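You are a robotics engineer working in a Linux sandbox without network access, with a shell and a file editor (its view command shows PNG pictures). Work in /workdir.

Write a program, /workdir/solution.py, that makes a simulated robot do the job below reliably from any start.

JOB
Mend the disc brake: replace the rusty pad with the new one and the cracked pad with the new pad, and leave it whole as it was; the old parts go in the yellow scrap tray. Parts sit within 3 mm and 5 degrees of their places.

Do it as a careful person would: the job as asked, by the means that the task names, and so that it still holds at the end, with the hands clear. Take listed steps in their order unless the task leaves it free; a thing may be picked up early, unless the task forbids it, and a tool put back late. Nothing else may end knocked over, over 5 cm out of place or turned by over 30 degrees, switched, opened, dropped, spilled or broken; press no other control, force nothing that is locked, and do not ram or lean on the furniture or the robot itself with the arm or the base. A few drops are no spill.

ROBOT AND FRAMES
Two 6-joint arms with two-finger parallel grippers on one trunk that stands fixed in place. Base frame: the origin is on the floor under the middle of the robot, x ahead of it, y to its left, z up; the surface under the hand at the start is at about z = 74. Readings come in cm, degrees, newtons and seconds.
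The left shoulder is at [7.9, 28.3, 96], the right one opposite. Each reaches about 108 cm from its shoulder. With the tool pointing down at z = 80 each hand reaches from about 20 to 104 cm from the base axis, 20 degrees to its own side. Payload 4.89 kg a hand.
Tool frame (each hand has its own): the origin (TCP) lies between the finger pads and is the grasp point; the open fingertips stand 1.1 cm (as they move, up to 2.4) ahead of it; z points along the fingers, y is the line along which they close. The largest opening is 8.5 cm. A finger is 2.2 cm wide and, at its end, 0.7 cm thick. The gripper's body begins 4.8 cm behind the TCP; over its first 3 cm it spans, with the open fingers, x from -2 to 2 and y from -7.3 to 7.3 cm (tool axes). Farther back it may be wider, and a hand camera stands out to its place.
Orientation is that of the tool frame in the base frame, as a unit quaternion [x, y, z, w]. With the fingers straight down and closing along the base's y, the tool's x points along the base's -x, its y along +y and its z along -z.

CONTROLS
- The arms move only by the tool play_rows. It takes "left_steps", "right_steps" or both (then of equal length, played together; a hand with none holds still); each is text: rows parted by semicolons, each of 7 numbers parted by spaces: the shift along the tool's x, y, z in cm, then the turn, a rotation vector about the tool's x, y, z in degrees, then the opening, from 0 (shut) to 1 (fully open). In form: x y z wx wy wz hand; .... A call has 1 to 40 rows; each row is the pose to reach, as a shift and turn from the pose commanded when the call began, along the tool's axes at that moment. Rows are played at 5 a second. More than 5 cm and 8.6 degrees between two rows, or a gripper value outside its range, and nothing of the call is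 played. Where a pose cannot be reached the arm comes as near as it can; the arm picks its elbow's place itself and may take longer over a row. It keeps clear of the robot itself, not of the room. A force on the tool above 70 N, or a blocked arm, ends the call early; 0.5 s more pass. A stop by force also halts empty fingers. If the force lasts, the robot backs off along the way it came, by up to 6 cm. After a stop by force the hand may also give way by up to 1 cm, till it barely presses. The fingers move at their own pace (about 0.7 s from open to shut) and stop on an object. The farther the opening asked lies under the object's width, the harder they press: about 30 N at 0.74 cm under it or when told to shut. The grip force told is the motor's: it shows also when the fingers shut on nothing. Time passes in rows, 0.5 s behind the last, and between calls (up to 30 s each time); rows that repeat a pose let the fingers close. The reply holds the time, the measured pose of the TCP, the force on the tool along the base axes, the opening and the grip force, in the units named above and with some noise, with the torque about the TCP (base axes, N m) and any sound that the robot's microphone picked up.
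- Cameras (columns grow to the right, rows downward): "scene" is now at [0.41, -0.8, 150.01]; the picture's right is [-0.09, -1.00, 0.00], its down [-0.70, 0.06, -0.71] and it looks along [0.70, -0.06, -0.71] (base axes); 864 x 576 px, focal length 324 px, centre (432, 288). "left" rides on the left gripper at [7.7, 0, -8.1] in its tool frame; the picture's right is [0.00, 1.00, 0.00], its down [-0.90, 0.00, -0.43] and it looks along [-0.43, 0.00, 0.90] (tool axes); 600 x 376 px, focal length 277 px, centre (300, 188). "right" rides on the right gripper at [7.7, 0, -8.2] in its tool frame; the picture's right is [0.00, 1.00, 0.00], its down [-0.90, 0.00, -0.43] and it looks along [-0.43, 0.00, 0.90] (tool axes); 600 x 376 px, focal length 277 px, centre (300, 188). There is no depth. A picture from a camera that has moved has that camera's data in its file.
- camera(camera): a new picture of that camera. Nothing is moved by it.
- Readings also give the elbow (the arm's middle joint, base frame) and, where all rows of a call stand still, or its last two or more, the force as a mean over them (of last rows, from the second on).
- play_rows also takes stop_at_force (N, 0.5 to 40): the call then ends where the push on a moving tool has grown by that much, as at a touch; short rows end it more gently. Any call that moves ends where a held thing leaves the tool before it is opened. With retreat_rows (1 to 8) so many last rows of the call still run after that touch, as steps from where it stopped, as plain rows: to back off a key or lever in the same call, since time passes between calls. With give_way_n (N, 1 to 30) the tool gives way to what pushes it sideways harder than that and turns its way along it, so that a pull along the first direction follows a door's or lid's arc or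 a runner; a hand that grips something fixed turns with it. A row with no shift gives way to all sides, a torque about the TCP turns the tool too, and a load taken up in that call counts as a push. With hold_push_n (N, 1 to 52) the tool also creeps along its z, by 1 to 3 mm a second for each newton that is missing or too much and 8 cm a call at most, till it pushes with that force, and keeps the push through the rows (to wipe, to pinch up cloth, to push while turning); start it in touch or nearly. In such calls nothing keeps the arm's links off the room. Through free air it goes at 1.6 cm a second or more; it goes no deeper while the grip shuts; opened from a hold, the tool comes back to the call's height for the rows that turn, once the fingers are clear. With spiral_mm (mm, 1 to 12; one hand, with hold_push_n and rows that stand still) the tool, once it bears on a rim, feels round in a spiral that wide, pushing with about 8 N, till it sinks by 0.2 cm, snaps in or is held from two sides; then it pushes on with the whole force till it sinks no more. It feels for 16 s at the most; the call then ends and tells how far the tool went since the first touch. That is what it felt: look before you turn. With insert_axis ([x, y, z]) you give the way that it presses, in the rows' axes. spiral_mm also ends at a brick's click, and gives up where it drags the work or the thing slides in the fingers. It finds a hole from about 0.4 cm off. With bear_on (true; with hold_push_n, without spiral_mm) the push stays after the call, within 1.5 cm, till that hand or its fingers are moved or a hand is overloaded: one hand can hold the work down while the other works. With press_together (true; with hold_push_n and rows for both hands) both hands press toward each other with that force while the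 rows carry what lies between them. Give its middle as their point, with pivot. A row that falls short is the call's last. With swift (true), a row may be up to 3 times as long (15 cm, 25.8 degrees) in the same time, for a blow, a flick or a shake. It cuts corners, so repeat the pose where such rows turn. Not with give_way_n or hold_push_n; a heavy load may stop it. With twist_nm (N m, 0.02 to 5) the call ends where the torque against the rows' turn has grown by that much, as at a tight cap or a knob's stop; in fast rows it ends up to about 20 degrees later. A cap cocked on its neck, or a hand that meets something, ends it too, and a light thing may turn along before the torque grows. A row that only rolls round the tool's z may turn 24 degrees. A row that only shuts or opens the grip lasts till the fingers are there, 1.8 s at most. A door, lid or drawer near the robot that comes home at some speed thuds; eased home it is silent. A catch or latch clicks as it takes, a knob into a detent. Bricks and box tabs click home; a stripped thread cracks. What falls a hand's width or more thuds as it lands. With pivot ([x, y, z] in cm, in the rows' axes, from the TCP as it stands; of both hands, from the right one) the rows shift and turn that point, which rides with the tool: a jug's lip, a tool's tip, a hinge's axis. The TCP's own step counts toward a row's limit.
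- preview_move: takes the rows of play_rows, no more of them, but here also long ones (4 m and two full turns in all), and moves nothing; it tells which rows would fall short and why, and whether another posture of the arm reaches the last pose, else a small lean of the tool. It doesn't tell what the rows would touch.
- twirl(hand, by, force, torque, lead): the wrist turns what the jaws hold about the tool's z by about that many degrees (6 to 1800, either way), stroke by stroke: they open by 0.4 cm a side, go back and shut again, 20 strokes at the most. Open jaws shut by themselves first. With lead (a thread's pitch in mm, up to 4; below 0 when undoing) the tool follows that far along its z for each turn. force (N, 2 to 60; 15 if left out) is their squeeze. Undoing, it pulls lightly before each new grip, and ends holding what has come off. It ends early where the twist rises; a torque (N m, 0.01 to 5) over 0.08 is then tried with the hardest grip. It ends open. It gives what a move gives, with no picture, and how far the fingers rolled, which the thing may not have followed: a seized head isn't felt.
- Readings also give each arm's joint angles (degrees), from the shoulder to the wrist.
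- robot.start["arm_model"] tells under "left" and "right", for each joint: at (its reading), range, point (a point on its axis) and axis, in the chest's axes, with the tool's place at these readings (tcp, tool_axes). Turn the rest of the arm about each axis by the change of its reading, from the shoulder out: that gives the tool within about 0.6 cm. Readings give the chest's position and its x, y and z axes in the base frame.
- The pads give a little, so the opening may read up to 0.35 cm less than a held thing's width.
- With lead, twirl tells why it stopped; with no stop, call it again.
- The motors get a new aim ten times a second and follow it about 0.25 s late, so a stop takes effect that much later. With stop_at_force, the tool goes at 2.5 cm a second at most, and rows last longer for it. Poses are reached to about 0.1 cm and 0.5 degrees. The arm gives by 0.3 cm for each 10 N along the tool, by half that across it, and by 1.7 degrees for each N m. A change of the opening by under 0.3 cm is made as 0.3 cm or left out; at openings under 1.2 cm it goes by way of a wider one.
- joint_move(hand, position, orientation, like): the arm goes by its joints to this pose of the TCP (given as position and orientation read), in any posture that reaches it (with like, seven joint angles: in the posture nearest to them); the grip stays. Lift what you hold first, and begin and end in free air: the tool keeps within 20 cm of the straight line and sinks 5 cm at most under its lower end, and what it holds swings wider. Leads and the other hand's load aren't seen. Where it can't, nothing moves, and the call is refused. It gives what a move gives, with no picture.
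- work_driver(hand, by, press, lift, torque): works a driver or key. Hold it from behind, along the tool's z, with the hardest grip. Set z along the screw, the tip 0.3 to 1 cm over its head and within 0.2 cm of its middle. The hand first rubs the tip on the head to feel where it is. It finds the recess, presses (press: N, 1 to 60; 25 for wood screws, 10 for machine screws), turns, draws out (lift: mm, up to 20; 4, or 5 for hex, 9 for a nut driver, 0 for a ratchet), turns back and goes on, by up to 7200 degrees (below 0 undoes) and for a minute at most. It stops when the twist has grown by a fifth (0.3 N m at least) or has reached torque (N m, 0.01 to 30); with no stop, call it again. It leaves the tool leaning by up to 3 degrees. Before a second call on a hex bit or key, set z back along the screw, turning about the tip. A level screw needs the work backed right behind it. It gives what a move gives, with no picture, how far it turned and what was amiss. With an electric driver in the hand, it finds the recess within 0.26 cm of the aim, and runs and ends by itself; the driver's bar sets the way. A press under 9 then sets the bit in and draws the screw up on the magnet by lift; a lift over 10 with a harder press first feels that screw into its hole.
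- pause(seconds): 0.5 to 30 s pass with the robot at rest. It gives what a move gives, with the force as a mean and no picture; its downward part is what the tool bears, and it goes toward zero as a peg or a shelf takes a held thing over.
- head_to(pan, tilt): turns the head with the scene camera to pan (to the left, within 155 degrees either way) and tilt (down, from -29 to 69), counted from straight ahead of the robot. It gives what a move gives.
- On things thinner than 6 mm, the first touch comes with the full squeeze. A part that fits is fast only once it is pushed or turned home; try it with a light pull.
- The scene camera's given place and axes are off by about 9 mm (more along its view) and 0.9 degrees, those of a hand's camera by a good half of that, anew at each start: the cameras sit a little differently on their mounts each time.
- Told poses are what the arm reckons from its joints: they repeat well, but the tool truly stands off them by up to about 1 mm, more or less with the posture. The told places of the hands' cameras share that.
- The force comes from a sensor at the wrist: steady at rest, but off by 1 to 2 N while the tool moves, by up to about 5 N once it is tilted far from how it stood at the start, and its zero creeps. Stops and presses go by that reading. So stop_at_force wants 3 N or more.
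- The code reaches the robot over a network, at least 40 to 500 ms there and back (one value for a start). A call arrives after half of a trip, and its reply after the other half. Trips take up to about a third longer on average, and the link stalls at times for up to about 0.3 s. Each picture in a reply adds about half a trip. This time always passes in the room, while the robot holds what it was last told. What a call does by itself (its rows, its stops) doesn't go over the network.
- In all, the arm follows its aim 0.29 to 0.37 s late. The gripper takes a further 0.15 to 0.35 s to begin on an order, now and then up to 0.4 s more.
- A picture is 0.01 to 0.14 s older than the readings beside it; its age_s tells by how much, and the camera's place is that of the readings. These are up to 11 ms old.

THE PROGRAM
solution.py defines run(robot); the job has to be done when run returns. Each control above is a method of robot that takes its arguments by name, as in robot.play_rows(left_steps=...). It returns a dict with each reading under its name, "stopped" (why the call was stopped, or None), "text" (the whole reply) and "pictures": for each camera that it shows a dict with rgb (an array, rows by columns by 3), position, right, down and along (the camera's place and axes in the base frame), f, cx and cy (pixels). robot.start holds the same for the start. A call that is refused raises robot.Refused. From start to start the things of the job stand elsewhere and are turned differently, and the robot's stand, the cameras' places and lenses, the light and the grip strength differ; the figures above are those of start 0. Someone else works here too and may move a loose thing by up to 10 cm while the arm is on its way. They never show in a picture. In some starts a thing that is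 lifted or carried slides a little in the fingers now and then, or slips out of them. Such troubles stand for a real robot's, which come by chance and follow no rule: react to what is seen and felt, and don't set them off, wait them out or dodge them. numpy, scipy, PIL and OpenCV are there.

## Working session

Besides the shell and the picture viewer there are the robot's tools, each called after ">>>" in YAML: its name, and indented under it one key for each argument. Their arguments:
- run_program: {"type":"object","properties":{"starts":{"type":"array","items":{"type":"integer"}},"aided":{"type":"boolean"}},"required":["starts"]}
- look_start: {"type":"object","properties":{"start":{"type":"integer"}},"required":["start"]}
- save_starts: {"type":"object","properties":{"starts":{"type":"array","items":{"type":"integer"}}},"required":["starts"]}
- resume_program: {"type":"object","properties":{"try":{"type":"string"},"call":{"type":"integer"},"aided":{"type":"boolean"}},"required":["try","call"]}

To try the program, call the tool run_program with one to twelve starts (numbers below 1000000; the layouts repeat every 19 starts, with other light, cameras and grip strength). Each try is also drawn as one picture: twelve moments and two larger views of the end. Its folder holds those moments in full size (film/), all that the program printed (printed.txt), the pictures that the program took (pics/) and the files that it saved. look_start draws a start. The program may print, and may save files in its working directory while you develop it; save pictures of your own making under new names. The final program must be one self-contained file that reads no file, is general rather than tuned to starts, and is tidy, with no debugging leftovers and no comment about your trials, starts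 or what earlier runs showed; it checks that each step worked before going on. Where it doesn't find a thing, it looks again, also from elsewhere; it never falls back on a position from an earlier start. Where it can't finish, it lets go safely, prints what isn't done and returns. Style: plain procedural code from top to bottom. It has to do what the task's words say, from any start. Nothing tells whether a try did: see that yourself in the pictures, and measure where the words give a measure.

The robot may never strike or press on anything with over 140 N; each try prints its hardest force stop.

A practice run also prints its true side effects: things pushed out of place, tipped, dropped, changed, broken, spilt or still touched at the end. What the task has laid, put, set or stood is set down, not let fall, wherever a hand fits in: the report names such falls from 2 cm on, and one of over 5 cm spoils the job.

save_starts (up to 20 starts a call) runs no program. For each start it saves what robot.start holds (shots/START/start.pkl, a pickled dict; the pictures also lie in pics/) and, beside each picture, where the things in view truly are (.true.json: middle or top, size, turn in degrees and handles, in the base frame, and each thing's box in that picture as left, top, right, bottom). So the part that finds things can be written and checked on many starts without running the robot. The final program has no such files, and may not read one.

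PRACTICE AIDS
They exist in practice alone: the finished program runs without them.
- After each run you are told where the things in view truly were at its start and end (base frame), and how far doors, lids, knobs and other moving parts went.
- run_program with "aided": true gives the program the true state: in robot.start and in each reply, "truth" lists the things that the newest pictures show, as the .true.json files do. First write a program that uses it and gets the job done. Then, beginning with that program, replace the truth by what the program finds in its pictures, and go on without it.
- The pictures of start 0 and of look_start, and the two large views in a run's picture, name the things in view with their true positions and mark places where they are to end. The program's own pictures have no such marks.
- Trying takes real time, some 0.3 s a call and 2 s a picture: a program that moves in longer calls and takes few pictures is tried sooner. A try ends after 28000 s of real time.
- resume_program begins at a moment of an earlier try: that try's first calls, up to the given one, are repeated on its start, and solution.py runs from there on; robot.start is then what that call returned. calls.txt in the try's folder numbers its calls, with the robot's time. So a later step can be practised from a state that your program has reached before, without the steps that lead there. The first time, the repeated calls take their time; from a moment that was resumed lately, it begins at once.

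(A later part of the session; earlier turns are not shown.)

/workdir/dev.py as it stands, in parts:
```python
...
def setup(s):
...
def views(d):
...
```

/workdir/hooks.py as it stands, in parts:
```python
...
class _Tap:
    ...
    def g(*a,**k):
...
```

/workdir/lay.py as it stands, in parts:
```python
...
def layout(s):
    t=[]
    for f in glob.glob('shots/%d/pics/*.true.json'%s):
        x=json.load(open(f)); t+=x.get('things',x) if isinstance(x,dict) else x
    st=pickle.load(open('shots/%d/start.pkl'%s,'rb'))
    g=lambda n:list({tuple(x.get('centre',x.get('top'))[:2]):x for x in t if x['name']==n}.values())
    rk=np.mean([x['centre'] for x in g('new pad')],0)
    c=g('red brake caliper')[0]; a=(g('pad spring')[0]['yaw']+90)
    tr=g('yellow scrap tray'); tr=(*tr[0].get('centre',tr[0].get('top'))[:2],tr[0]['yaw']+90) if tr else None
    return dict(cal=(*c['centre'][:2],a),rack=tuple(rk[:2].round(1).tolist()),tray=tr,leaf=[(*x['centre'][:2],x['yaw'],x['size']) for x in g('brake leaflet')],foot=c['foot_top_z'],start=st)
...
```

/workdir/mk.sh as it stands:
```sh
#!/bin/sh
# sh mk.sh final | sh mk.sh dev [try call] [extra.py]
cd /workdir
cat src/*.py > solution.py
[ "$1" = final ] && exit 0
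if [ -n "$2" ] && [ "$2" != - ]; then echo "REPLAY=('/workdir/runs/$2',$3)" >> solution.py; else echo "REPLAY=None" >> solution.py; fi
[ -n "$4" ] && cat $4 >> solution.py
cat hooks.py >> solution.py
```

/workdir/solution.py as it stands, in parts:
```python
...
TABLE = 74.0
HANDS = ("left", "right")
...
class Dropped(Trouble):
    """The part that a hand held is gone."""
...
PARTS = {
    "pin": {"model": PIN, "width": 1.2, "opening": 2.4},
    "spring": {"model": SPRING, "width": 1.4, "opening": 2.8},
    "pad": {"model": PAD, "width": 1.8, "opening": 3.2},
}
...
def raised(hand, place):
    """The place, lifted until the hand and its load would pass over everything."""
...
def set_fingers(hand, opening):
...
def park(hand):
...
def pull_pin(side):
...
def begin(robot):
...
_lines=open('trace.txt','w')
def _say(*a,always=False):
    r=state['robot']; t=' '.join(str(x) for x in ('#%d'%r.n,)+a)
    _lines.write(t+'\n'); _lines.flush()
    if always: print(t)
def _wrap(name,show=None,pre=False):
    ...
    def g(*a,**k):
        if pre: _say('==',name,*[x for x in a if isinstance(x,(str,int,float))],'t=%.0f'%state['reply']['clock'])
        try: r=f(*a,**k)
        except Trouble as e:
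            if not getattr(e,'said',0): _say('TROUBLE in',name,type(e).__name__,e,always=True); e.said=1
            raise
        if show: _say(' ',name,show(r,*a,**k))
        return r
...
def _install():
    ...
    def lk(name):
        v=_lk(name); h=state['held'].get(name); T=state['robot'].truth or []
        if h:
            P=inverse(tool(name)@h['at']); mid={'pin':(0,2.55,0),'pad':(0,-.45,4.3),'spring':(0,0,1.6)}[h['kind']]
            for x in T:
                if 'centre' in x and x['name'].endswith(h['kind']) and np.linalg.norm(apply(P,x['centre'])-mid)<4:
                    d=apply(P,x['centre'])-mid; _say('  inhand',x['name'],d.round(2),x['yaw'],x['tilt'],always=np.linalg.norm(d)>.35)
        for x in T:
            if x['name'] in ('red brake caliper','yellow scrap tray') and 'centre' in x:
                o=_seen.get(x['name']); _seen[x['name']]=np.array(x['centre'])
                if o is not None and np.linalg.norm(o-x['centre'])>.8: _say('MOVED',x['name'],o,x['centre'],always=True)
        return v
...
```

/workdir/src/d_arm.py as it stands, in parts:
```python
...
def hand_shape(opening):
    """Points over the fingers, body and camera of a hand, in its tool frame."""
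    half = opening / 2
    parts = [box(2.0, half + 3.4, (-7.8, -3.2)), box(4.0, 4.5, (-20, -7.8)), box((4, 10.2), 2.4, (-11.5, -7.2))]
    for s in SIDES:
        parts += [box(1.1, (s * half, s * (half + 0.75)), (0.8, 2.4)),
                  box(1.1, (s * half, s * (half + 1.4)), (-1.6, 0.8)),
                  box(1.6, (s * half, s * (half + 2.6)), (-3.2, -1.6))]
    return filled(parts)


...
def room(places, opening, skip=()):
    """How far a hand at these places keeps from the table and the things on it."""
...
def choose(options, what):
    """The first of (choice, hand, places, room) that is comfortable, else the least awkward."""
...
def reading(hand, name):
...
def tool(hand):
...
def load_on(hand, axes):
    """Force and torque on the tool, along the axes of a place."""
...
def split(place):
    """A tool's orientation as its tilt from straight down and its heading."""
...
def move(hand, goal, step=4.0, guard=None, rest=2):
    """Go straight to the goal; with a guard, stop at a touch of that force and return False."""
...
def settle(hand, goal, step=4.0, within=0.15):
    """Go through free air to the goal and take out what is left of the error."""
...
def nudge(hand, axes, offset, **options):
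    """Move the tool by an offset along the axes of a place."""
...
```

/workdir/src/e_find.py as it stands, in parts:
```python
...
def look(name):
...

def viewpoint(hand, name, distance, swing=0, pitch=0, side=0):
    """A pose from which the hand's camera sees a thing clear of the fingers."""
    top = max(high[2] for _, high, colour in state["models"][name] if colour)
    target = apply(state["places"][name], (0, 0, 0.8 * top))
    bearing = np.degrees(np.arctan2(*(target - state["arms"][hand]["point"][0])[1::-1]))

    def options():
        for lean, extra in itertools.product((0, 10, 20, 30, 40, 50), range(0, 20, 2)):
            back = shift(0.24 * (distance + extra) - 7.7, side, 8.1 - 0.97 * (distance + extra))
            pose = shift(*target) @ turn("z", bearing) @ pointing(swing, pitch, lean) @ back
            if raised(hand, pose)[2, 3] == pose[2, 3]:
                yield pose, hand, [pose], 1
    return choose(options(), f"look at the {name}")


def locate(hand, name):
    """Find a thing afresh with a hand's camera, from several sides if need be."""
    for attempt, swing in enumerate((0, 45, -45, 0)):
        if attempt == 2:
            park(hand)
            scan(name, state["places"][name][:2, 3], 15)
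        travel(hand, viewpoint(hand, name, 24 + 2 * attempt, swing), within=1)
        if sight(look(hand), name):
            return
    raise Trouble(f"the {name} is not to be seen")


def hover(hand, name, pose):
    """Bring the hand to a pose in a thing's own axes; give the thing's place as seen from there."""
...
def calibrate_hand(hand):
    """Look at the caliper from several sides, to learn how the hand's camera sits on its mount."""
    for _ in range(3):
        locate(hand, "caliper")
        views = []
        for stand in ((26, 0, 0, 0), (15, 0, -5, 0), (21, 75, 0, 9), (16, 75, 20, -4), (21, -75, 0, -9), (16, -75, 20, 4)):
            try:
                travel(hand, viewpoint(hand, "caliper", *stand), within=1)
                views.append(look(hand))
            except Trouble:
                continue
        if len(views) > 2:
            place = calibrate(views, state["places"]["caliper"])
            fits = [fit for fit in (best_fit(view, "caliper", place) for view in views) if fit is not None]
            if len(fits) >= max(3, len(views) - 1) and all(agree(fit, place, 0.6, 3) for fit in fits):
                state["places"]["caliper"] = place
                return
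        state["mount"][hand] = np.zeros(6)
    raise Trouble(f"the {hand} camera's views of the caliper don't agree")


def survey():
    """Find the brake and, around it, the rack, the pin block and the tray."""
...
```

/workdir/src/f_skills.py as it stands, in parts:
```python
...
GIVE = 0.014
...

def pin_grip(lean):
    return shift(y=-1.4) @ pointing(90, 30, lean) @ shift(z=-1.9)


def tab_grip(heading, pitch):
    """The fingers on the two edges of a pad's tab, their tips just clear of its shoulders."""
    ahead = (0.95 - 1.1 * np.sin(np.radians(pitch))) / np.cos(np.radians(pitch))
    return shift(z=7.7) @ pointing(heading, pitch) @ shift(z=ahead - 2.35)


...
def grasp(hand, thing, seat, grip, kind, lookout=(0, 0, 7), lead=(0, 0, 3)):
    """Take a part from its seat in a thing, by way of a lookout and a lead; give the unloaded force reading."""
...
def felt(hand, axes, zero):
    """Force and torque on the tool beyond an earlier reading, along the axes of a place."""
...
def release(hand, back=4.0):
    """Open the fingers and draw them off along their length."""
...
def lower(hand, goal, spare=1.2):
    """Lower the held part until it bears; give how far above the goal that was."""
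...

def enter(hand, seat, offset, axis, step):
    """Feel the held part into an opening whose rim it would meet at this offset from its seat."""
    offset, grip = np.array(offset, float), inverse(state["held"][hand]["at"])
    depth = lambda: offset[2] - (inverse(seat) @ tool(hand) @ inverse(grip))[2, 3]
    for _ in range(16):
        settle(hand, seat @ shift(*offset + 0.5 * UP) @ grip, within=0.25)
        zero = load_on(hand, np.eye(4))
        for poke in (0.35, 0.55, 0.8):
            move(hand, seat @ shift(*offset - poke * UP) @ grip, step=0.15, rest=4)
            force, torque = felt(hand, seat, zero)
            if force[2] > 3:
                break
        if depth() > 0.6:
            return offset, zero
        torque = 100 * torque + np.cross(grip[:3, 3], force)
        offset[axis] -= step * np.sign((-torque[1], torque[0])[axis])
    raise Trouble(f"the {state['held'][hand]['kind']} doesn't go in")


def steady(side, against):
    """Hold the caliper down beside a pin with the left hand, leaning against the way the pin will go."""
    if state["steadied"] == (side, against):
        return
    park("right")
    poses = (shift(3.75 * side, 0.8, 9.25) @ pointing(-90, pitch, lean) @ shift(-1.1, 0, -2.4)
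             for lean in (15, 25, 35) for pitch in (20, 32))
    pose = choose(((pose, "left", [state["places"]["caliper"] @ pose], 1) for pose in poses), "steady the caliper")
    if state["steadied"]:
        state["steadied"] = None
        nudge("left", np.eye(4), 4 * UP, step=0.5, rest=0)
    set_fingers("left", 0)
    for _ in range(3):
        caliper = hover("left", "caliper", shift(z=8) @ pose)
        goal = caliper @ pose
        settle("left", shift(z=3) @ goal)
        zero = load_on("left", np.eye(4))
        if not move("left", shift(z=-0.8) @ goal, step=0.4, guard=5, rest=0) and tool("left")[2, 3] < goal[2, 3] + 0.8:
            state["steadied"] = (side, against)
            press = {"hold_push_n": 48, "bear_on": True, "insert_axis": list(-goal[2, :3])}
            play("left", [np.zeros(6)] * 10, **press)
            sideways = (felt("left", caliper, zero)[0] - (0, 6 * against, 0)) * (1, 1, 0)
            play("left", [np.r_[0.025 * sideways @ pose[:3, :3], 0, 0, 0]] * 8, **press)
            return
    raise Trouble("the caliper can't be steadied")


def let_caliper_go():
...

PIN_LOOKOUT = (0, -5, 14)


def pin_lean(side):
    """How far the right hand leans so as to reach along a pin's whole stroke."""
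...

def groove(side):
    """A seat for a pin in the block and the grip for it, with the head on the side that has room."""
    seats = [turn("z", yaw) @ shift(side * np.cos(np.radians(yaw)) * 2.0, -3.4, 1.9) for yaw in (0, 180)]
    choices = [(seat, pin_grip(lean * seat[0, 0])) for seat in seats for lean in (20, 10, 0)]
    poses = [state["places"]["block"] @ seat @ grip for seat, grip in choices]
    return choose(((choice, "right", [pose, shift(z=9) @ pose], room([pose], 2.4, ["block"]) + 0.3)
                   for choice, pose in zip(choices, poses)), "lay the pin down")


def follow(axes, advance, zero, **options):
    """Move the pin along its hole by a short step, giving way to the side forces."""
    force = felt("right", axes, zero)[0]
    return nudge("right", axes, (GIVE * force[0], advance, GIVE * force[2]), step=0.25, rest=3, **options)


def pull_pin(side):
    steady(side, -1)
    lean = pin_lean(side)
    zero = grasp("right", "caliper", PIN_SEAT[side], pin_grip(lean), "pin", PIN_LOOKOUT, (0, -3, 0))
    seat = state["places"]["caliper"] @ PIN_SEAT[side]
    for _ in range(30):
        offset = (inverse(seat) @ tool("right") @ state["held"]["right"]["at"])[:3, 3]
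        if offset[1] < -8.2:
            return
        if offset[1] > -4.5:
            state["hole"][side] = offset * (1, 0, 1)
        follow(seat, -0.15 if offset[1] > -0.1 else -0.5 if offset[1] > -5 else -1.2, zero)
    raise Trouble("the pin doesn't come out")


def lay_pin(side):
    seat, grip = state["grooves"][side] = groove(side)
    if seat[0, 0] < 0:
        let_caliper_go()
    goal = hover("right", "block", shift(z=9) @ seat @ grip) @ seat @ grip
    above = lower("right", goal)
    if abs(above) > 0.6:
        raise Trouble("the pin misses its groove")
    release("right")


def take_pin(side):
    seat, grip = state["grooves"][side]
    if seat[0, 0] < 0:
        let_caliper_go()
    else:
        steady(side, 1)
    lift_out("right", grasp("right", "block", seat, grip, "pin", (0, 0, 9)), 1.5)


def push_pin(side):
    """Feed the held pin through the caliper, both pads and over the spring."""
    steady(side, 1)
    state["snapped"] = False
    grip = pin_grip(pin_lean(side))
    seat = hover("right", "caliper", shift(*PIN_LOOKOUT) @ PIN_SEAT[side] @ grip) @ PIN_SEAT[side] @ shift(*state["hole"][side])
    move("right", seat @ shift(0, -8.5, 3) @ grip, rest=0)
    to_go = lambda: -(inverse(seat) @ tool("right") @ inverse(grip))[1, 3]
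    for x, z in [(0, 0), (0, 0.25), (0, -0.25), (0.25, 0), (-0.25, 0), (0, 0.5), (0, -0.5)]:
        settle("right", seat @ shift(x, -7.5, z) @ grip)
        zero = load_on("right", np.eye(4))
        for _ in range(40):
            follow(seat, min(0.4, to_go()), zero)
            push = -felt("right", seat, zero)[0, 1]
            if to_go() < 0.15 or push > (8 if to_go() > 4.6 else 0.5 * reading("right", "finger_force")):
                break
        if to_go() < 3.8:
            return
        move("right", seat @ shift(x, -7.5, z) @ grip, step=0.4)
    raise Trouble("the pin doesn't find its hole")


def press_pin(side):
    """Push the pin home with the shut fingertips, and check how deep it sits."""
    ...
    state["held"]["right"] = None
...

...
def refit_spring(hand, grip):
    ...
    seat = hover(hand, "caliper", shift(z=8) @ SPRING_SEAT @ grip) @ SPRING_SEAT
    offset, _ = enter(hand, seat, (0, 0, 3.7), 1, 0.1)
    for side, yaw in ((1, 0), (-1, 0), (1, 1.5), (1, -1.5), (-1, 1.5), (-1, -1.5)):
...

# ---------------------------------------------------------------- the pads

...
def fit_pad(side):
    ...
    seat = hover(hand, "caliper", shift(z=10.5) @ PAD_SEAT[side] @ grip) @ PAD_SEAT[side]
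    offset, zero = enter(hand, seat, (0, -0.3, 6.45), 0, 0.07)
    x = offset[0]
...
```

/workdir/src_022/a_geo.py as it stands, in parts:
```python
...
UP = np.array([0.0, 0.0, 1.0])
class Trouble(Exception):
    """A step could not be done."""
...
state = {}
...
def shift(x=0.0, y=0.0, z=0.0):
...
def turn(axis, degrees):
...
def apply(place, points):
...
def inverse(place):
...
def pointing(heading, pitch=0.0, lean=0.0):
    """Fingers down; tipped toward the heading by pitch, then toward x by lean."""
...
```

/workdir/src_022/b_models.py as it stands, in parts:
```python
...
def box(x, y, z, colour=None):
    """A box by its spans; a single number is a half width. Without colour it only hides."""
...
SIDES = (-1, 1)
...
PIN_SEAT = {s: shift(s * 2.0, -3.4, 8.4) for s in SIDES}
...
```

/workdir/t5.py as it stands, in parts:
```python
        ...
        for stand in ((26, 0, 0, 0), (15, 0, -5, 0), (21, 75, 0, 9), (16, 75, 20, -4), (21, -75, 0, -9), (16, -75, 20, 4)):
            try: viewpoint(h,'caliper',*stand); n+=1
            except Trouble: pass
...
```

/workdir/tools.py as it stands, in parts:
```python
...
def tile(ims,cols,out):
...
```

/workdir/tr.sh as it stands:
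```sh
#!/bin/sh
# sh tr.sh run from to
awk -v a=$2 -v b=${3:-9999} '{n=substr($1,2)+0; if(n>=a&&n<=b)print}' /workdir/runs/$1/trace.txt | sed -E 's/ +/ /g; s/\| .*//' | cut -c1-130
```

```bash
cd /workdir; sh tr.sh 023_start11 210 | grep -v refine; echo; sh tr.sh 023_start13 166 | grep -v refine; echo; sh tr.sh 023_start15 268 | grep -v refine | awk 'NR<45 || NR%4==0'
```

```text
#212 inhand new pad [-0.02 -0.14 0.09] -75.0 0
#212 sight left caliper True 
#214 move l [ 0.07 -1.56 8.93] o1.79 F[ 2.4 0.1 -2.6] T [-0.08 -0.22 0.03] 
#215 move l [ 0.08 -1.55 8.85] o1.79 F[ 2.9 0.6 -1.3] T [-0.03 -0.32 0.04] 
#216 move l [ 0.08 -1.53 8.36] o1.79 F[ 3.5 0.7 -1. ] T [ 0. -0.46 0.05] 
#216 enter [ 0. -0.3 6.45]
#217 move l [ 0.04 -1.89 8.3 ] o1.79 F[ 4.3 1.6 -1.1] T [ 0. -0.37 0.01] 
#218 move l [ 0.05 -1.92 7.94] o1.79 F[ 2.2 0.4 -2.5] T [ 0.01 -0.34 0.05] STOP
#220 move l [ 0.01 -1.97 8.46] o1.79 F[ 2.5 2.4 -1.3] T [ 0.26 -0.24 0.07] 
#221 move l [ 0.08 -2.28 7.35] o1.79 F[0.5 2.8 3.6] T [-0.05 -0.09 0.03] STOP
#223 move l [ 0.18 -2.34 8.33] o1.79 F[-0.1 0.4 -2.2] T [ 0.04 -0.02 -0.01] 
#224 move l [ 0.13 -2.39 7.35] o1.79 F[-1.1 0.5 2.2] T [ 0.1 -0.08 0.06] 
#225 move l [ 0.13 -2.39 7.34] o1.79 F[-0.4 -0.6 0.4] T [ 0.05 -0.12 0.04] STOP
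#227 move l [ 0.16 -2.1 8.3 ] o1.79 F[-0.8 -0.1 -2.2] T [ 0. -0.14 0.04] 
#228 move l [ 0.11 -2.18 7.36] o1.79 F[ 0.7 -0.5 3.4] T [-0.03 -0.15 0.04] 
#229 move l [ 0.1 -2.16 7.36] o1.79 F[-0.7 -0.7 0.7] T [ 0.01 -0.16 0.05] STOP
#230 TROUBLE in fit_pad Trouble the new pad doesn't go down to its seat
#230 ENDED BY the new pad doesn't go down to its seat
#230 end t=650 real 856

#168 inhand new pad [-0.03 -0.11 -0.41] 90.0 2
#168 sight left caliper True 
#170 move l [0. 1.54 8.91] o1.79 F[ 0.3 -0.2 -0.8] T [0.1 0.06 0.02] 
#171 move l [-0.06 1.5 8.68] o1.79 F[ 0.6 -0.1 -1.2] T [0.09 0.1 0. ] 
#172 move l [0.02 1.55 8.47] o1.79 F[ 0.4 -0.2 -1.4] T [0.08 0.08 0.01] 
#172 enter [ 0. -0.3 6.45]
#173 move l [0.06 1.96 8.31] o1.79 F[ 0. -1.5 -0.9] T [0.01 0.06 0.04] 
#174 move l [-0.03 2.05 7.09] o1.79 F[ 0.3 -0.3 -0.9] T [0.15 0.03 0.03] 
#175 move l [-0.02 1.86 6.32] o1.79 F[ 0.5 1.4 -1.1] T [0.16 0. 0.04] 
#176 move l [0.05 1.85 4.82] o1.79 F[-0.2 0.2 -1. ] T [ 0.13 -0.01 0.03] 
#177 move l [0.04 1.92 3.29] o1.79 F[-0. 0.9 -1.2] T [ 0.13 -0.01 0.04] STOP
#179 move l [-0.06 2.18 8.34] o1.79 F[ 0.2 -1.5 -2.1] T [ 0.02 -0.01 0.04] 
#180 move l [-0. 2.19 7.09] o1.79 F[ 0.2 -0.4 -0.4] T [ 0.14 0.05 -0.03] 
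#181 move l [-0.04 1.96 6.28] o1.79 F[ 1. 0.9 -0.9] T [ 0.12 -0.08 0.08] 
#182 move l [-0.11 1.89 4.82] o1.79 F[ 1.2 0.2 -0.8] T [0.09 0.05 0.03] 
#183 move l [0.02 1.93 3.29] o1.79 F[-0. 0.7 -1.5] T [0.13 0.06 0.02] STOP
#185 move l [-0.03 2.35 8.31] o1.79 F[ 0.4 -1.8 -1.4] T [-0.08 0.01 -0.04] 
#186 move l [-0.02 2.36 7.77] o1.79 F[ 0. -0.9 -1.2] T [0.07 0.06 0.01] STOP
#188 move l [-0.04 2.11 8.32] o1.79 F[ 0.5 -0.2 -1.5] T [0.11 0.02 0.01] 
#189 move l [-0.05 2.1 7.92] o1.79 F[ 0.3 0.4 -2.1] T [-0.01 0.04 0.02] STOP
#190 TROUBLE in fit_pad Trouble the new pad doesn't go down to its seat
#190 ENDED BY the new pad doesn't go down to its seat
#190 end t=497 real 663

#268 inhand pad pin [-0.1 -0.06 0.24] 5.0 90
#268 sight right caliper True 
#271 follow r [ 1.98 -10.49 8.43] o1.20 F[-0.3 -1.5 -2.3]
#272 follow r [ 2.03 -10.33 8.45] o1.20 F[-0.6 -7.2 -2.4]
#273 follow r [ 2.08 -10.32 8.44] o1.20 F[ -2.1 -16.5 -2. ]
#276 follow r [ 1.95 -10.4 8.59] o1.15 F[-0. -1.4 -2.6]
#277 follow r [ 1.96 -10.3 8.67] o1.15 F[-1.1 -7.9 -2.3]
#278 follow r [ 2.03 -10.32 8.63] o1.15 F[ -1.5 -16.6 -2. ]
#281 follow r [ 1.93 -10.4 8.21] o1.15 F[ 0.4 -1.2 -2.3]
#282 follow r [ 1.93 -10.3 8.27] o1.15 F[-0.2 -7.9 -2.2]
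#283 follow r [ 2.01 -10.28 8.24] o1.15 F[ -0.8 -16.3 -2.4]
#286 follow r [ 2.18 -10.4 8.42] o1.15 F[ 0.2 -1. -2.2]
#287 follow r [ 2.19 -10.31 8.45] o1.15 F[-0.8 -7.8 -1.5]
#288 follow r [ 2.25 -10.29 8.44] o1.20 F[ -1.4 -15.8 -2.2]
#292 follow r [ 1.7 -10.57 8.4 ] o1.15 F[-0.3 -1.3 -2.2]
#293 follow r [ 1.75 -10.27 8.46] o1.15 F[-0.6 -3.2 -2.8]
#294 follow r [ 1.77 -10.27 8.46] o1.15 F[ -2. -12.3 -1.8]
#297 follow r [ 1.97 -10.53 8.86] o1.15 F[ 0.4 -1.7 -2.6]
#298 follow r [ 1.92 -10.2 8.91] o1.15 F[ 0.5 -1.4 -2.7]
#299 follow r [ 1.99 -9.81 8.93] o1.15 F[ 0.2 -1.9 -3. ]
#300 follow r [ 1.97 -9.35 8.89] o1.15 F[ 0.2 -1.3 -1. ]
#301 follow r [ 2.02 -8.96 8.92] o1.15 F[ 0.8 -1.4 -2.8]
#302 follow r [ 1.98 -8.54 8.91] o1.15 F[ 0.6 -1.5 -2. ]
#303 follow r [ 2. -8.15 8.96] o1.15 F[-0.2 -1.4 -2.7]
#304 follow r [ 2.03 -7.75 8.99] o1.15 F[ 0.2 -1.5 -2. ]
#305 follow r [ 2.01 -7.33 8.98] o1.15 F[ 0.4 -1. -2.4]
#306 follow r [ 2.06 -6.94 8.97] o1.15 F[ 0.7 -1.6 -1.4]
#307 follow r [ 2.06 -6.51 8.99] o1.15 F[ 0.5 -2.3 -2.8]
#308 follow r [ 2.05 -6.14 8.97] o1.15 F[ 0.5 -1.7 -1.3]
#309 follow r [ 2.08 -5.75 9. ] o1.15 F[-0.7 -1. -2.3]
#310 follow r [ 2.09 -5.42 9.02] o1.15 F[-0. -2.2 -0.6]
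#311 follow r [ 2.04 -4.95 9.05] o1.15 F[-0.4 -3.2 -0.2]
#312 follow r [ 2.09 -4.58 9.1 ] o1.15 F[ 0.2 -2.1 -1.3]
#313 follow r [ 2.02 -4.14 9.16] o1.15 F[ 0.3 -2.6 0.8]
#314 follow r [ 2.09 -3.74 9.21] o1.15 F[-0.7 -2.9 0.2]
#315 follow r [ 2.07 -3.44 9.23] o1.15 F[ 0.3 -3.9 0.3]
#315 == press_pin 1 t=788
#319 move r [ 1.43 -7.4 9.84] o0.00 F[-0.1 -0.9 -2.4] T [ 0.28 -0.15 -0.01] 
#320 move r [ 1.4 -7.04 9.85] o0.00 F[-0.2 -3.5 -3.3] T [ 0.32 -0.16 -0.01] 
#321 move r [ 1.45 -6.98 9.81] o0.00 F[ -1.5 -10.4 -3.9] T [ 0.18 -0.12 -0.05] 
#322 move r [ 1.46 -6.92 9.77] o0.00 F[ -1. -16.8 -2.8] T [ 0.19 -0.1 -0.05] 
#323 move r [ 1.49 -6.87 9.74] o0.00 F[ -1.3 -21.4 -2.6] T [ 0.14 -0.06 -0.04] 
#324 move r [ 1.52 -6.78 9.64] o0.00 F[ -2.3 -27.7 -2.6] T [ 0.15 -0.03 -0.02] 
#325 move r [ 1.6 -6.57 9.64] o0.00 F[ -1.4 -29.7 -2.2] T [ 0.1 0.01 -0.05] 
#329 TROUBLE in press_pin Trouble the pin doesn't go home
```

```bash
cd /workdir && for d in runs/023_* runs/022_*; do echo -n "${d#runs/}: "; grep " inhand " $d/trace.txt | sed -E 's/ +/ /g; s/#[0-9]+ inhand //; s/pad pin/pin/; s/pad spring/spr/; s/(rusty|cracked) pad/old/; s/new pad/new/; s/\[ ?/ /; s/ ?\]//' | awk '{printf "%s %.1f,%.1f,%.1f t%s| ",$1,$2,$3,$4,$6}'; echo; done
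```

```text
023_start11: pin -0.0,-0.0,-0.1 t90| pin 0.0,-0.0,-0.1 t90| old 0.1,0.2,0.1 t55| new 0.0,0.1,0.0 t1| old -0.0,-0.0,-0.1 t68| new -0.0,-0.1,0.1 t0| 
023_start12: pin 0.0,-0.1,-0.0 t90| pin 0.1,-0.0,-0.1 t90| old -0.0,-0.0,0.1 t30| new 0.0,-0.3,0.1 t0| old 0.1,0.0,-0.0 t30| new -0.1,0.2,0.1 t0| spr -0.0,-0.1,0.1 t0| pin 0.1,-0.1,0.0 t90| pin 0.1,0.1,0.1 t91| 
023_start13: pin -0.0,-0.2,0.1 t91| pin -0.0,0.0,-0.0 t89| old 0.1,-0.1,-0.5 t30| new -0.0,-0.1,-0.4 t2| 
023_start14: pin -0.1,-0.0,0.0 t90| pin 0.0,0.1,-0.0 t91| old 0.1,0.1,0.1 t30| new 0.1,0.2,0.1 t1| old -0.1,0.2,-0.7 t30| new -0.0,-0.3,0.1 t1| spr 0.0,0.2,-0.0 t0| 
023_start15: pin 0.0,0.0,-0.0 t90| pin 0.1,-0.0,0.0 t89| old 0.0,0.1,0.1 t55| new 0.1,0.0,-0.0 t0| old 0.0,0.2,0.1 t68| new -0.0,0.0,-0.1 t0| spr -0.0,-0.1,0.1 t1| pin -0.1,-0.1,0.2 t90| 
023_start16: pin -0.1,-0.1,0.0 t90| pin -0.0,-0.2,-0.1 t90| old -0.0,-0.1,0.0 t30| new 0.0,-0.2,0.0 t0| old -0.0,0.1,0.1 t29| new 0.0,0.0,0.0 t0| spr 0.0,-0.2,0.0 t1| pin -0.0,-0.1,0.0 t90| pin -0.1,-0.3,-0.0 t90| 
023_start17: pin -0.0,0.0,-0.1 t88| pin -0.0,0.0,-0.1 t89| 
023_start18: pin 0.0,-0.0,-0.0 t90| pin 0.1,-0.1,-0.1 t89| old 0.1,0.0,0.0 t30| new 0.0,-0.1,0.1 t0| old -0.0,0.1,0.1 t30| new -0.1,0.0,0.1 t0| spr 0.0,0.0,0.0 t1| 
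023_start4: pin -0.0,0.0,-0.1 t90| pin 0.1,0.1,-0.1 t88| 
023_start6: pin -0.0,-0.1,0.1 t90| pin 0.0,0.2,-0.0 t90| old 0.1,0.1,0.1 t29| new -0.1,0.1,0.1 t1| old 0.0,0.1,0.1 t30| new -0.0,-0.2,0.1 t0| spr 0.0,0.1,0.1 t0| 
023_start7: pin -0.0,-0.1,-0.0 t89| pin -0.0,-0.0,0.0 t90| 
023_start9: pin 0.0,-0.1,-0.1 t90| pin 0.0,-0.0,-0.1 t90| old 0.0,0.1,-0.1 t27| 
022_start1: pin -0.0,0.1,0.0 t90| pin 0.1,-0.0,-0.0 t90| 
022_start11: pin -0.0,-0.1,-0.1 t91| pin -0.0,-0.0,-0.0 t90| old 0.0,0.1,0.1 t55| new -0.0,0.0,0.1 t1| 
022_start2: pin 0.1,-0.0,-0.1 t89| pin -0.0,0.1,-0.1 t89| 
022_start3: pin -0.0,0.1,0.0 t89| pin -0.1,0.0,0.0 t90| old -0.1,0.1,0.0 t30| new -0.1,0.0,0.1 t1| old -0.1,0.1,0.0 t30| new 0.1,-0.2,0.0 t1| spr -0.0,0.1,-0.1 t0| pin -0.0,0.0,-0.1 t90| pin -0.1,-0.0,-0.0 t90| 
022_start4: pin -0.0,0.1,-0.1 t90| pin -0.1,-0.1,-0.1 t90| 
022_start5: pin 0.0,-0.1,-0.0 t90| pin -0.0,-0.0,0.0 t90| old -0.0,0.2,-0.1 t55| new 0.0,-0.1,0.1 t0| old -0.1,-0.1,-0.0 t55| new 0.1,-0.1,0.1 t1| spr -0.0,-0.0,0.0 t0| pin -0.0,-0.2,-0.0 t90| pin -0.0,-0.1,0.0 t90| 
022_start6: pin 0.0,-0.0,0.0 t90| pin 0.0,0.1,-0.0 t90| old 0.1,0.1,0.1 t30| new 0.0,0.1,0.1 t1| old 0.0,0.1,0.1 t30| new 0.0,-0.2,0.1 t0| spr 0.0,0.2,0.1 t0| pin 0.1,0.2,0.0 t90| 
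022_start7: pin 0.0,-0.1,0.0 t90| pin -0.0,-0.1,-0.1 t90| old 0.0,-1.6,0.1 t30| new -0.0,-0.1,0.0 t1| 
022_start8: pin 0.0,-0.0,-0.0 t90| pin 0.1,0.0,-0.0 t90| old 0.1,0.0,-0.0 t30| new -0.1,0.0,0.1 t1| old 0.1,0.3,-0.1 t31| new 0.0,-0.1,0.0 t0| spr -0.1,-0.1,-0.0 t0| pin -0.1,-0.0,0.1 t90| 
022_start9: pin 0.1,-0.1,-0.1 t89| pin -0.1,-0.1,0.0 t91| old -0.1,-0.2,0.1 t30| new 0.0,0.1,0.1 t0| 
```

```bash
cd /workdir && python - <<'E'
from dev import *
ims=[]
for d,k in (('023_start15',268),('023_start12',None),('023_start13',168),('023_start11',212)):
    V=views(d)
    if k is None: k=[int(l.split()[0][1:]) for l in open('runs/%s/trace.txt'%d) if 'inhand pad pin' in l][-1]
    if 'pad' not in d and d in('023_start15','023_start12'): ims.append(cv2.resize(V[k]['raw'][176:376,150:450],None,fx=2,fy=2,interpolation=cv2.INTER_CUBIC))
    else: ims.append(np.pad(V[k]['raw'],((0,24),(0,0),(0,0))))
tile(ims,2,'v/a.png')
E
```

```text
(no output)
```

View /workdir/v/a.png

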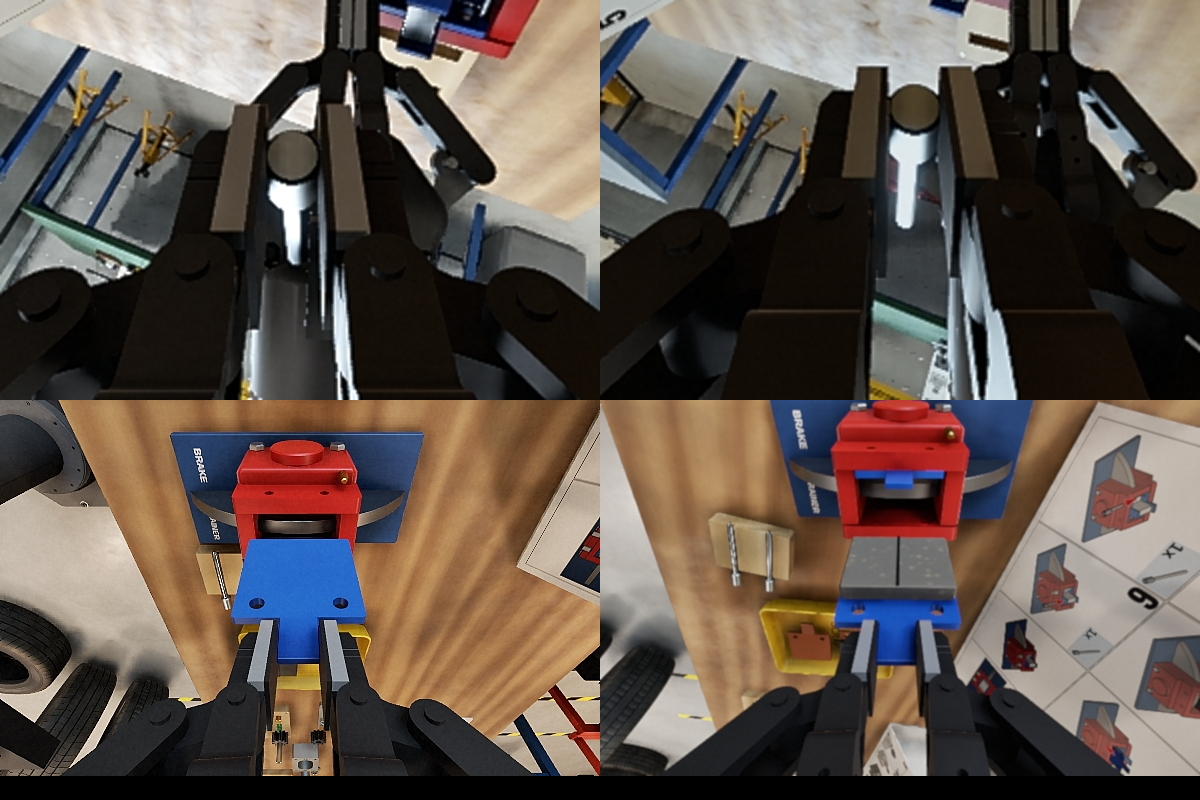

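```bash
cd /workdir
python - <<'E'
def sub(f,a,b):
    s=open('src/'+f).read(); assert s.count(a)==1,(f,a,s.count(a)); open('src/'+f,'w').write(s.replace(a,b))
def cut(f,a,b,new):
    s=open('src/'+f).read(); i=s.index(a); j=s.index(b,i) if b else len(s); open('src/'+f,'w').write(s[:i]+new+s[j:])
sub('d_arm.py','''    parts = [box(2.0, half + 3.4, (-7.8, -3.2)), box(4.0, 4.5, (-20, -7.8)), box((4, 10.2), 2.4, (-11.5, -7.2))]
''','''    parts = [box(2.0, 6.3 + half / 4, (-7.8, -4.8)), box(1.8, 4.5 + half / 1.6, (-4.8, -3.2)),
             box(4.0, 4.5, (-20, -7.8)), box((4, 10.2), 2.4, (-11.5, -7.2))]
''')
cut('f_skills.py','def pin_grip','def tab_grip','''def pin_grip(lean, short=0.0):
    """The fingers on a pin's head; a short grip keeps their tips that much higher."""
    return shift(y=-1.4 + 1.2 * short) @ turn("y", -lean) @ shift(z=short) @ pointing(90, 30) @ shift(z=-1.75)


''')
cut('f_skills.py','def enter(','def steady','''def held_at(hand, seat):
    """Where the held part is, along the axes of a seat."""
    return (inverse(seat) @ tool(hand) @ state["held"][hand]["at"])[:3, 3]


def carry_to(hand, place, **options):
    return move(hand, place @ inverse(state["held"][hand]["at"]), **options)


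def enter(hand, place, rim, steps):
    """Feel the held part into an opening whose rim it meets this high over a place.

    Where it bears on the rim, the torque tells on which side, and it goes on by steps in x, y and yaw.
    Gives the place over which it went in and the unloaded force reading.
    """
    grip = inverse(state["held"][hand]["at"])
    height = lambda: held_at(hand, place)[2]
    start = min(height(), rim + 1.3)
    for _ in range(16):
        settle(hand, place @ shift(z=start) @ grip, within=0.25)
        zero = load_on(hand, np.eye(4))
        carry_to(hand, place @ shift(z=rim - 0.85), step=0.2, guard=4, rest=3)
        for _ in range(9):
            force, torque = felt(hand, place, zero)
            if height() < rim - 0.65:
                return place, zero
            if force[2] > 3.5:
                break
            carry_to(hand, place @ shift(z=height() - 0.2), step=0.15, rest=4)
        torque = 100 * torque + np.cross(grip[:3, 3], force)
        x, y = np.array([-torque[1], torque[0]]) / max(force[2], 1)
        away = -np.sign([x, y, x * y if abs(x) > 1 else 0]) * steps
        place, start = place @ shift(*away[:2]) @ turn("z", away[2]), height() + 0.5
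    raise Trouble(f"the {state['held'][hand]['kind']} doesn't go in")


''')
cut('f_skills.py','def groove(','def follow','''def groove(side):
    """A seat for a pin in the block, with its head at the end that has room, and the grip's lean and shortness."""
    def options():
        for short, yaw, lean in itertools.product((0, 0.3, 0.55), (0, 180), (15, 22, 6)):
            way = np.cos(np.radians(yaw))
            seat = turn("z", yaw) @ shift(2.0 * side * way, -3.4, 1.9)
            pose = state["places"]["block"] @ seat @ pin_grip(lean * way, short)
            yield (seat, lean * way, short), "right", [pose, shift(z=9) @ pose], room([pose], 2.4, ["block"]) + 0.2
    return choose(options(), "lay the pin down")


''')
cut('f_skills.py','def lay_pin(','def press_pin','''def lay_pin(side):
    seat, lean, short = state["grooves"][side] = groove(side)
    if seat[0, 0] < 0:
        let_caliper_go()
    pose = seat @ pin_grip(lean)
    state["held"]["right"]["at"] = inverse(pin_grip(lean))
    goal = hover("right", "block", shift(z=9) @ pose) @ pose
    if not -0.6 < lower("right", goal, spare=1.6) < 0.6 + short:
        raise Trouble("the pin misses its groove")
    release("right")


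def take_pin(side):
    seat, lean, short = state["grooves"][side]
    if seat[0, 0] < 0:
        let_caliper_go()
    else:
        steady(side, 1)
    grasp("right", "block", seat, pin_grip(lean, short), "pin", (0, 0, 9))
    nudge("right", np.eye(4), 1.5 * UP, step=0.5, rest=0)


def push_pin(side):
    """Feed the held pin through the caliper, both pads and over the spring."""
    steady(side, 1)
    state["snapped"] = False
    grip = pin_grip(pin_lean(side), state["grooves"][side][2])
    state["held"]["right"]["at"] = inverse(grip)
    seat = hover("right", "caliper", shift(*PIN_LOOKOUT) @ PIN_SEAT[side] @ grip) @ PIN_SEAT[side] @ shift(*state["hole"][side])
    carry_to("right", seat @ shift(0, -8.5, 3), rest=0)
    to_go = lambda: -held_at("right", seat)[1]
    for x, z in HOLE_SEARCH:
        settle("right", seat @ shift(x, -7.6, z) @ grip)
        zero = load_on("right", np.eye(4))
        for _ in range(40):
            follow(seat, min(0.4, to_go()), zero)
            push = -felt("right", seat, zero)[0, 1]
            missed = push > 7 if to_go() > 4.6 else to_go() < 2 and push < 3
            if missed or to_go() < 0.5 or push > 0.5 * reading("right", "finger_force"):
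                break
        if not missed and to_go() < 3.8:
            return
        nudge("right", seat, (0, to_go() - 7.6, 0), step=0.4)
    raise Trouble("the pin doesn't find its hole")


''')
sub('f_skills.py','PIN_LOOKOUT = (0, -5, 14)\n','''PIN_LOOKOUT = (0, -5, 14)
HOLE_SEARCH = [(0, 0), (0, -0.25), (0, 0.25), (0, -0.5), (0.2, 0), (-0.2, 0), (0, 0.5), (0, -0.75), (0, 0.75), (0, 1)]
''')
sub('f_skills.py','''        offset = (inverse(seat) @ tool("right") @ state["held"]["right"]["at"])[:3, 3]
''','''        offset = held_at("right", seat)
''')
cut('f_skills.py','    offset, _ = enter(hand, seat, (0, 0, 3.7)','# ---------------------------------------------------------------- the pads','''    place, _ = enter(hand, seat, 3.7, (0, 0.1, 0))
    place, _ = enter(hand, place, 1.52, (0, 0.06, 0.7))
    if carry_to(hand, place @ shift(z=-0.6), step=0.2, guard=5, rest=0):
        raise Trouble("the spring doesn't meet its seat")
    release(hand, 5)


''')
cut('f_skills.py','    offset, zero = enter(hand, seat, (0, -0.3','$$$' and None,'''    place, zero = enter(hand, seat @ shift(y=-0.6), 6.45, (0.07, 0, 0))
    place = place @ shift(y=0.6)
    for outward, tilt in ((0.3, 6), (0.55, 9), (0.15, 4), (0.8, 12)):
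        for z in (5.6, 4.1):
            carry_to(hand, place @ shift(0, outward, z) @ turn("x", tilt), step=0.2, guard=7, rest=3)
            place = place @ shift(x=GIVE * felt(hand, place, zero)[0, 0])
        for z in (held_at(hand, place)[2], 3.3, 2.2, 1.2, -0.6):
            free = carry_to(hand, place @ shift(0, 0.05, z), step=0.2, guard=7, rest=3)
            place = place @ shift(*GIVE * felt(hand, place, zero)[0, :2])
            if not free and held_at(hand, place)[2] < 1.2:
                release(hand)
                return
        if free:
            break
        carry_to(hand, place @ shift(0, -0.1, 5.6), step=0.4)
    raise Trouble("the new pad doesn't go down to its seat")


''')
E
python t5.py | cut -c1-230; python - <<'E'
from dev import *
for s in range(19):
    setup(s); print(s,[(int(g[0][0,0]),round(g[1]),g[2]) for g in map(groove,SIDES)],end='; ')
print(apply(turn('x',6),(0,0,7)))
E
```

```text
0 v6 v6 pin20(e68 g5.6 n1) gr1(e61 g1.0 n1) spr l-90/0(e61 g2.2 n1) old r+90/25q0 s-1 t30(e34 g1.4 n1) old r-90/25q0 s1 t30(e44 g2.2 n1) new l-90/15s1(e62 g7.0 n1) new l+90/15s-1(e61 g3.6 n1) 0.6s
1 v6 v6 pin20(e34 g3.8 n1) gr1(e62 g0.7 n2) spr l-90/0(e46 g2.2 n1) old l-90/25q1 s-1 t55(e32 g1.1 n45) old l+90/35q1 s1 t55(e29 g0.7 n13) new l-90/15s1(e60 g7.3 n1) new l+90/15s-1(e53 g5.2 n1) 2.2s
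2 v6 v6 pin20(e67 g4.7 n1) gr1(e61 g1.0 n1) spr l-90/0(e47 g1.7 n1) old r+90/35q0 s-1 t30(e41 g1.8 n9) old r-90/25q0 s1 t55(e33 g2.2 n25) new l-90/15s1(e40 g7.4 n1) new l+90/15s-1(e41 g4.4 n1) 1.6s
3 v6 v6 pin20(e57 g5.8 n1) gr1(e58 g1.0 n1) spr l-90/0(e39 g2.2 n1) old r+90/25q0 s-1 t30(e43 g1.4 n1) old r+90/25q0 s1 t30(e38 g1.4 n1) new l-90/15s1(e53 g7.4 n1) new l+90/15s-1(e46 g7.4 n1) 0.3s
4 v6 v6 pin20(e59 g6.0 n1) gr-1(e56 g0.5 n18) spr l-90/0(e35 g2.2 n1) old r+90/25q0 s-1 t30(e37 g1.4 n1) old r-90/25q0 s1 t30(e41 g2.2 n1) new l-90/15s1(e49 g7.4 n1) new l+90/15s-1(e42 g7.8 n1) 0.7s
5 v6 v6 pin20(e48 g7.2 n1) gr-1(e53 g0.7 n5) spr l-90/8(e37 g2.0 n13) old r+90/35q0 s-1 t30(e28 g1.8 n25) old l+90/15q0 s1 t55(e34 g0.7 n35) new l-90/15s1(e48 g7.2 n1) new l+90/15s-1(e37 g7.8 n1) 2.2s
6 v6 v6 pin20(e67 g4.7 n1) gr1(e61 g1.0 n1) spr l-90/0(e43 g2.2 n1) old r+90/35q0 s-1 t30(e41 g1.8 n9) old r-90/25q2 s-1 t30(e29 g2.2 n2) new l-90/15s1(e37 g7.2 n1) new l+90/15s-1(e38 g5.8 n1) 1.0s
7 v6 v6 pin20(e54 g4.9 n1) gr1(e64 g0.7 n2) spr l-90/0(e44 g2.2 n1) old r+90/45q0 s-1 t30(e32 g2.1 n9) old l+90/25q0 s1 t55(e40 g1.4 n23) new l-90/15s1(e44 g7.5 n1) new l+90/15s-1(e43 g6.8 n1) 1.7s
8 v6 v6 pin20(e77 g4.7 n1) gr1(e58 g1.0 n1) spr r+90/0(e43 g2.2 n1) old r+90/25q0 s-1 t30(e46 g1.4 n1) old r-90/25q2 s-1 t30(e42 g2.2 n2) new r+90/35s1(e34 g5.7 n14) new r-90/25s-1(e37 g3.0 n12) 1.0s
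9 v6 v6 pin20(e63 g4.7 n1) gr1(e63 g1.0 n1) spr l-90/0(e41 g2.2 n1) old r+90/35q0 s-1 t30(e41 g1.8 n9) old r-90/25q0 s1 t30(e40 g2.2 n1) new l+90/15s1(e45 g6.6 n2) new l-90/15s-1(e45 g2.9 n2) 1.2s
10 v6 v6 pin20(e67 g5.3 n1) gr1(e61 g1.0 n1) spr l-90/0(e59 g2.2 n1) old r+90/25q2 s-1 t30(e42 g1.4 n3) old r-90/25q2 s1 t30(e43 g2.2 n1) new l-90/15s1(e62 g7.2 n1) new l+90/15s-1(e60 g6.2 n1) 0.5s
11 v6 v6 pin20(e48 g6.2 n1) gr1(e60 g0.9 n1) spr l-90/0(e30 g2.2 n1) old l-90/25q0 s-1 t55(e36 g2.2 n65) old l+90/25q0 s1 t68(e32 g1.4 n35) new l-90/15s1(e48 g7.1 n1) new l+90/15s-1(e40 g7.1 n1) 3.2s
12 v6 v6 pin20(e61 g7.2 n1) gr1(e58 g1.0 n1) spr l-90/8(e28 g2.0 n13) old r+90/25q2 s-1 t30(e43 g1.4 n3) old r-90/25q2 s1 t30(e43 g2.2 n1) new l-90/15s1(e32 g7.5 n1) new l+90/25s-1(e35 g4.7 n3) 0.9s
13 v6 v6 pin20(e64 g5.9 n1) gr1(e63 g1.0 n1) spr l-90/0(e60 g2.2 n1) old r+90/25q0 s-1 t30(e42 g1.4 n1) old r-90/25q2 s-1 t30(e43 g2.2 n2) new l-90/15s1(e65 g7.8 n1) new l+90/15s-1(e62 g7.8 n1) 0.6s
14 v6 v6 pin20(e64 g4.7 n1) gr1(e60 g1.0 n1) spr l-90/0(e45 g2.2 n1) old r+90/25q0 s-1 t30(e34 g1.4 n1) old r-90/25q2 s-1 t30(e42 g2.2 n2) new l-90/15s1(e32 g7.8 n1) new l+90/25s-1(e32 g5.8 n3) 0.7s
15 v6 v6 pin20(e47 g7.2 n1) gr1(e61 g1.0 n1) spr l-90/0(e29 g2.2 n1) old l-90/25q0 s-1 t55(e28 g2.2 n49) old l+90/15q0 s1 t68(e26 g0.7 n36) new l-90/15s1(e40 g7.1 n1) new l+90/15s-1(e34 g6.6 n1) 3.2s
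16 v6 v6 pin20(e61 g4.7 n1) gr1(e63 g1.0 n1) spr l-90/0(e61 g2.2 n1) old r+90/35q0 s-1 t30(e32 g1.8 n9) old r-90/25q0 s1 t30(e28 g2.2 n1) new l-90/15s1(e52 g7.4 n1) new l+90/15s-1(e51 g4.2 n1) 1.1s
17 v6 v6 pin20(e60 g7.2 n1) gr1(e60 g1.0 n1) spr l-90/8(e31 g2.0 n13) old r+90/35q0 s-1 t30(e32 g1.8 n9) old r-90/25q0 s1 t30(e28 g2.2 n1) new l-90/15s1(e35 g7.2 n1) new l+90/15s-1(e28 g7.8 n1) 1.2s
18 v6 v6 pin20(e59 g7.2 n1) gr1(e60 g1.0 n1) spr l-90/0(e44 g2.2 n1) old r+90/35q2 s-1 t30(e31 g1.8 n11) old r-90/35q2 s1 t30(e36 g2.3 n5) new l-90/15s1(e53 g6.7 n1) new l+90/15s-1(e49 g3.3 n1) 1.0s
0 [(1, 15, 0), (1, 15, 0)]; 1 [(1, 15, 0), (1, 22, 0)]; 2 [(1, 15, 0), (1, 15, 0)]; 3 [(1, 15, 0), (1, 15, 0)]; 4 [(-1, -15, 0), (-1, -15, 0.55)]; 5 [(-1, -15, 0), (-1, -22, 0)]; 6 [(1, 15, 0), (1, 15, 0)]; 7 [(1, 15, 0), (1, 22, 0)]; 8 [(1, 15, 0), (1, 15, 0)]; 9 [(1, 15, 0), (1, 15, 0)]; 10 [(1, 15, 0), (1, 15, 0)]; 11 [(1, 15, 0), (1, 15, 0)]; 12 [(1, 15, 0), (1, 15, 0)]; 13 [(1, 15, 0), (1, 15, 0)]; 14 [(1, 15, 0), (1, 15, 0)]; 15 [(1, 15, 0), (1, 15, 0)]; 16 [(1, 15, 0), (1, 15, 0)]; 17 [(1, 15, 0), (1, 15, 0)]; 18 [(1, 15, 0), (1, 15, 0)]; [ 0.   -0.73  6.96]
```

```bash
cd /workdir && python - <<'E'
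def sub(f,a,b):
    s=open('src/'+f).read(); assert s.count(a)==1,(f,a,s.count(a)); open('src/'+f,'w').write(s.replace(a,b))
sub('e_find.py','''def viewpoint(hand, name, distance, swing=0, pitch=0, side=0):
    """A pose from which the hand's camera sees a thing clear of the fingers."""
    top = max(high[2] for _, high, colour in state["models"][name] if colour)
    target = apply(state["places"][name], (0, 0, 0.8 * top))
''','''def middle(name):
    top = max(high[2] for _, high, colour in state["models"][name] if colour)
    return apply(state["places"][name], (0, 0, 0.8 * top))


def viewpoint(hand, target, distance, swing=0, pitch=0, side=0):
    """A pose from which the hand's camera sees a point clear of the fingers."""
''')
sub('e_find.py','f"look at the {name}"','"take a look"')
sub('e_find.py','viewpoint(hand, name, 24','viewpoint(hand, middle(name), 24')
sub('e_find.py','viewpoint(hand, "caliper", *stand)','viewpoint(hand, middle("caliper"), *stand)')
s=open('t5.py').read().replace("viewpoint(h,'caliper',","viewpoint(h,middle('caliper'),"); open('t5.py','w').write(s)
E
cat > x2.py <<'E'
# data collection: let each part go at a random point of its carry, then photograph
import pickle
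_rng=np.random.default_rng()
_travel0=travel
_arm={'on':False}
def travel(hand,goal,within=.3):
    if not(state['held'][hand] and _arm['on']): return _travel0(hand,goal,within)
    _arm['on']=False
    move(hand,raised(hand,tool(hand)),rest=0)
    st=tool(hand); hi=raised(hand,goal); f=_rng.uniform(.05,1)
    saved=globals()['play']; box_={}
    def grab(h,rows,**o): box_.setdefault('rows',rows); return True
    globals()['play']=grab; _move0(hand,hi,rest=2); globals()['play']=saved
    rows=box_['rows']; k=int(f*(len(rows)-2)); rows=rows[:k+3]
    op=PARTS[state['held'][hand]['kind']]['opening']/8.5
    text=';'.join(' '.join('%.4f'%v for v in (*r,0 if i<k else op)) for i,r in enumerate(rows))
    state['grip'][hand]=op; state['held'][hand]=None
    state['reply']=state['robot'].play_rows(**{hand+'_steps':text})
    _arm['hand']=hand; _arm['f']=f
    raise Dropped('let go')
_move0=move
def _shots(label):
    hand=_arm['hand']; p=tool(hand)[:3,3]*(1,1,0)+(0,0,TABLE+2)
    set_fingers(hand,8.5)
    if hand=='right': nudge(hand,np.eye(4),(0,0,4)); let_caliper_go()
    ns=[]; T={}
    for stand in ((36,0,0),(34,75,15),(34,-75,15)):
        try: travel(hand,viewpoint(hand,p,*stand),within=1)
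        except Trouble: continue
        look(hand); ns.append(state['robot'].n)
    pickle.dump(dict(label=label,hand=hand,at=p,calls=ns,f=_arm['f'],places=dict(state['places']),mount=dict(state['mount']),models=dict(state['models'])),_out); _out.flush()
    park(hand)
_out=open('drops.pkl','wb')
def run(robot):
    begin(robot); survey()
    def go(label,f,*a):
        _arm['on']=True
        try: f(*a)
        except Dropped:
            if _arm['on']: _arm['on']=False; _arm['hand']=[h for h in HANDS if h+' hand' in (state['reply']['stopped'] or '')+' right hand'][0]; _arm['f']=-1
            _shots(label)
    for side in SIDES:
        pull_pin(side); go('pin%d'%side,lay_pin,side)
    let_caliper_go()
    go('spring',remove_spring)
    for side in (1,-1): go('old%d'%side,scrap_pad,side)
    for side in (1,-1): go('new%d'%side,fit_pad,side)
E
sh mk.sh dev - x2.py; python - <<'E'
s=open('/workdir/solution.py').read()
s=s.replace("always=np.linalg.norm(d)>.35","always=False").replace("if not getattr(e,'said',0): _say('TROUBLE in',name,type(e).__name__,e,always=True)","if not getattr(e,'said',0): _say('TROUBLE in',name,type(e).__name__,e)")
open('/workdir/solution.py','w').write(s)
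E
```

```text
(no output)
```

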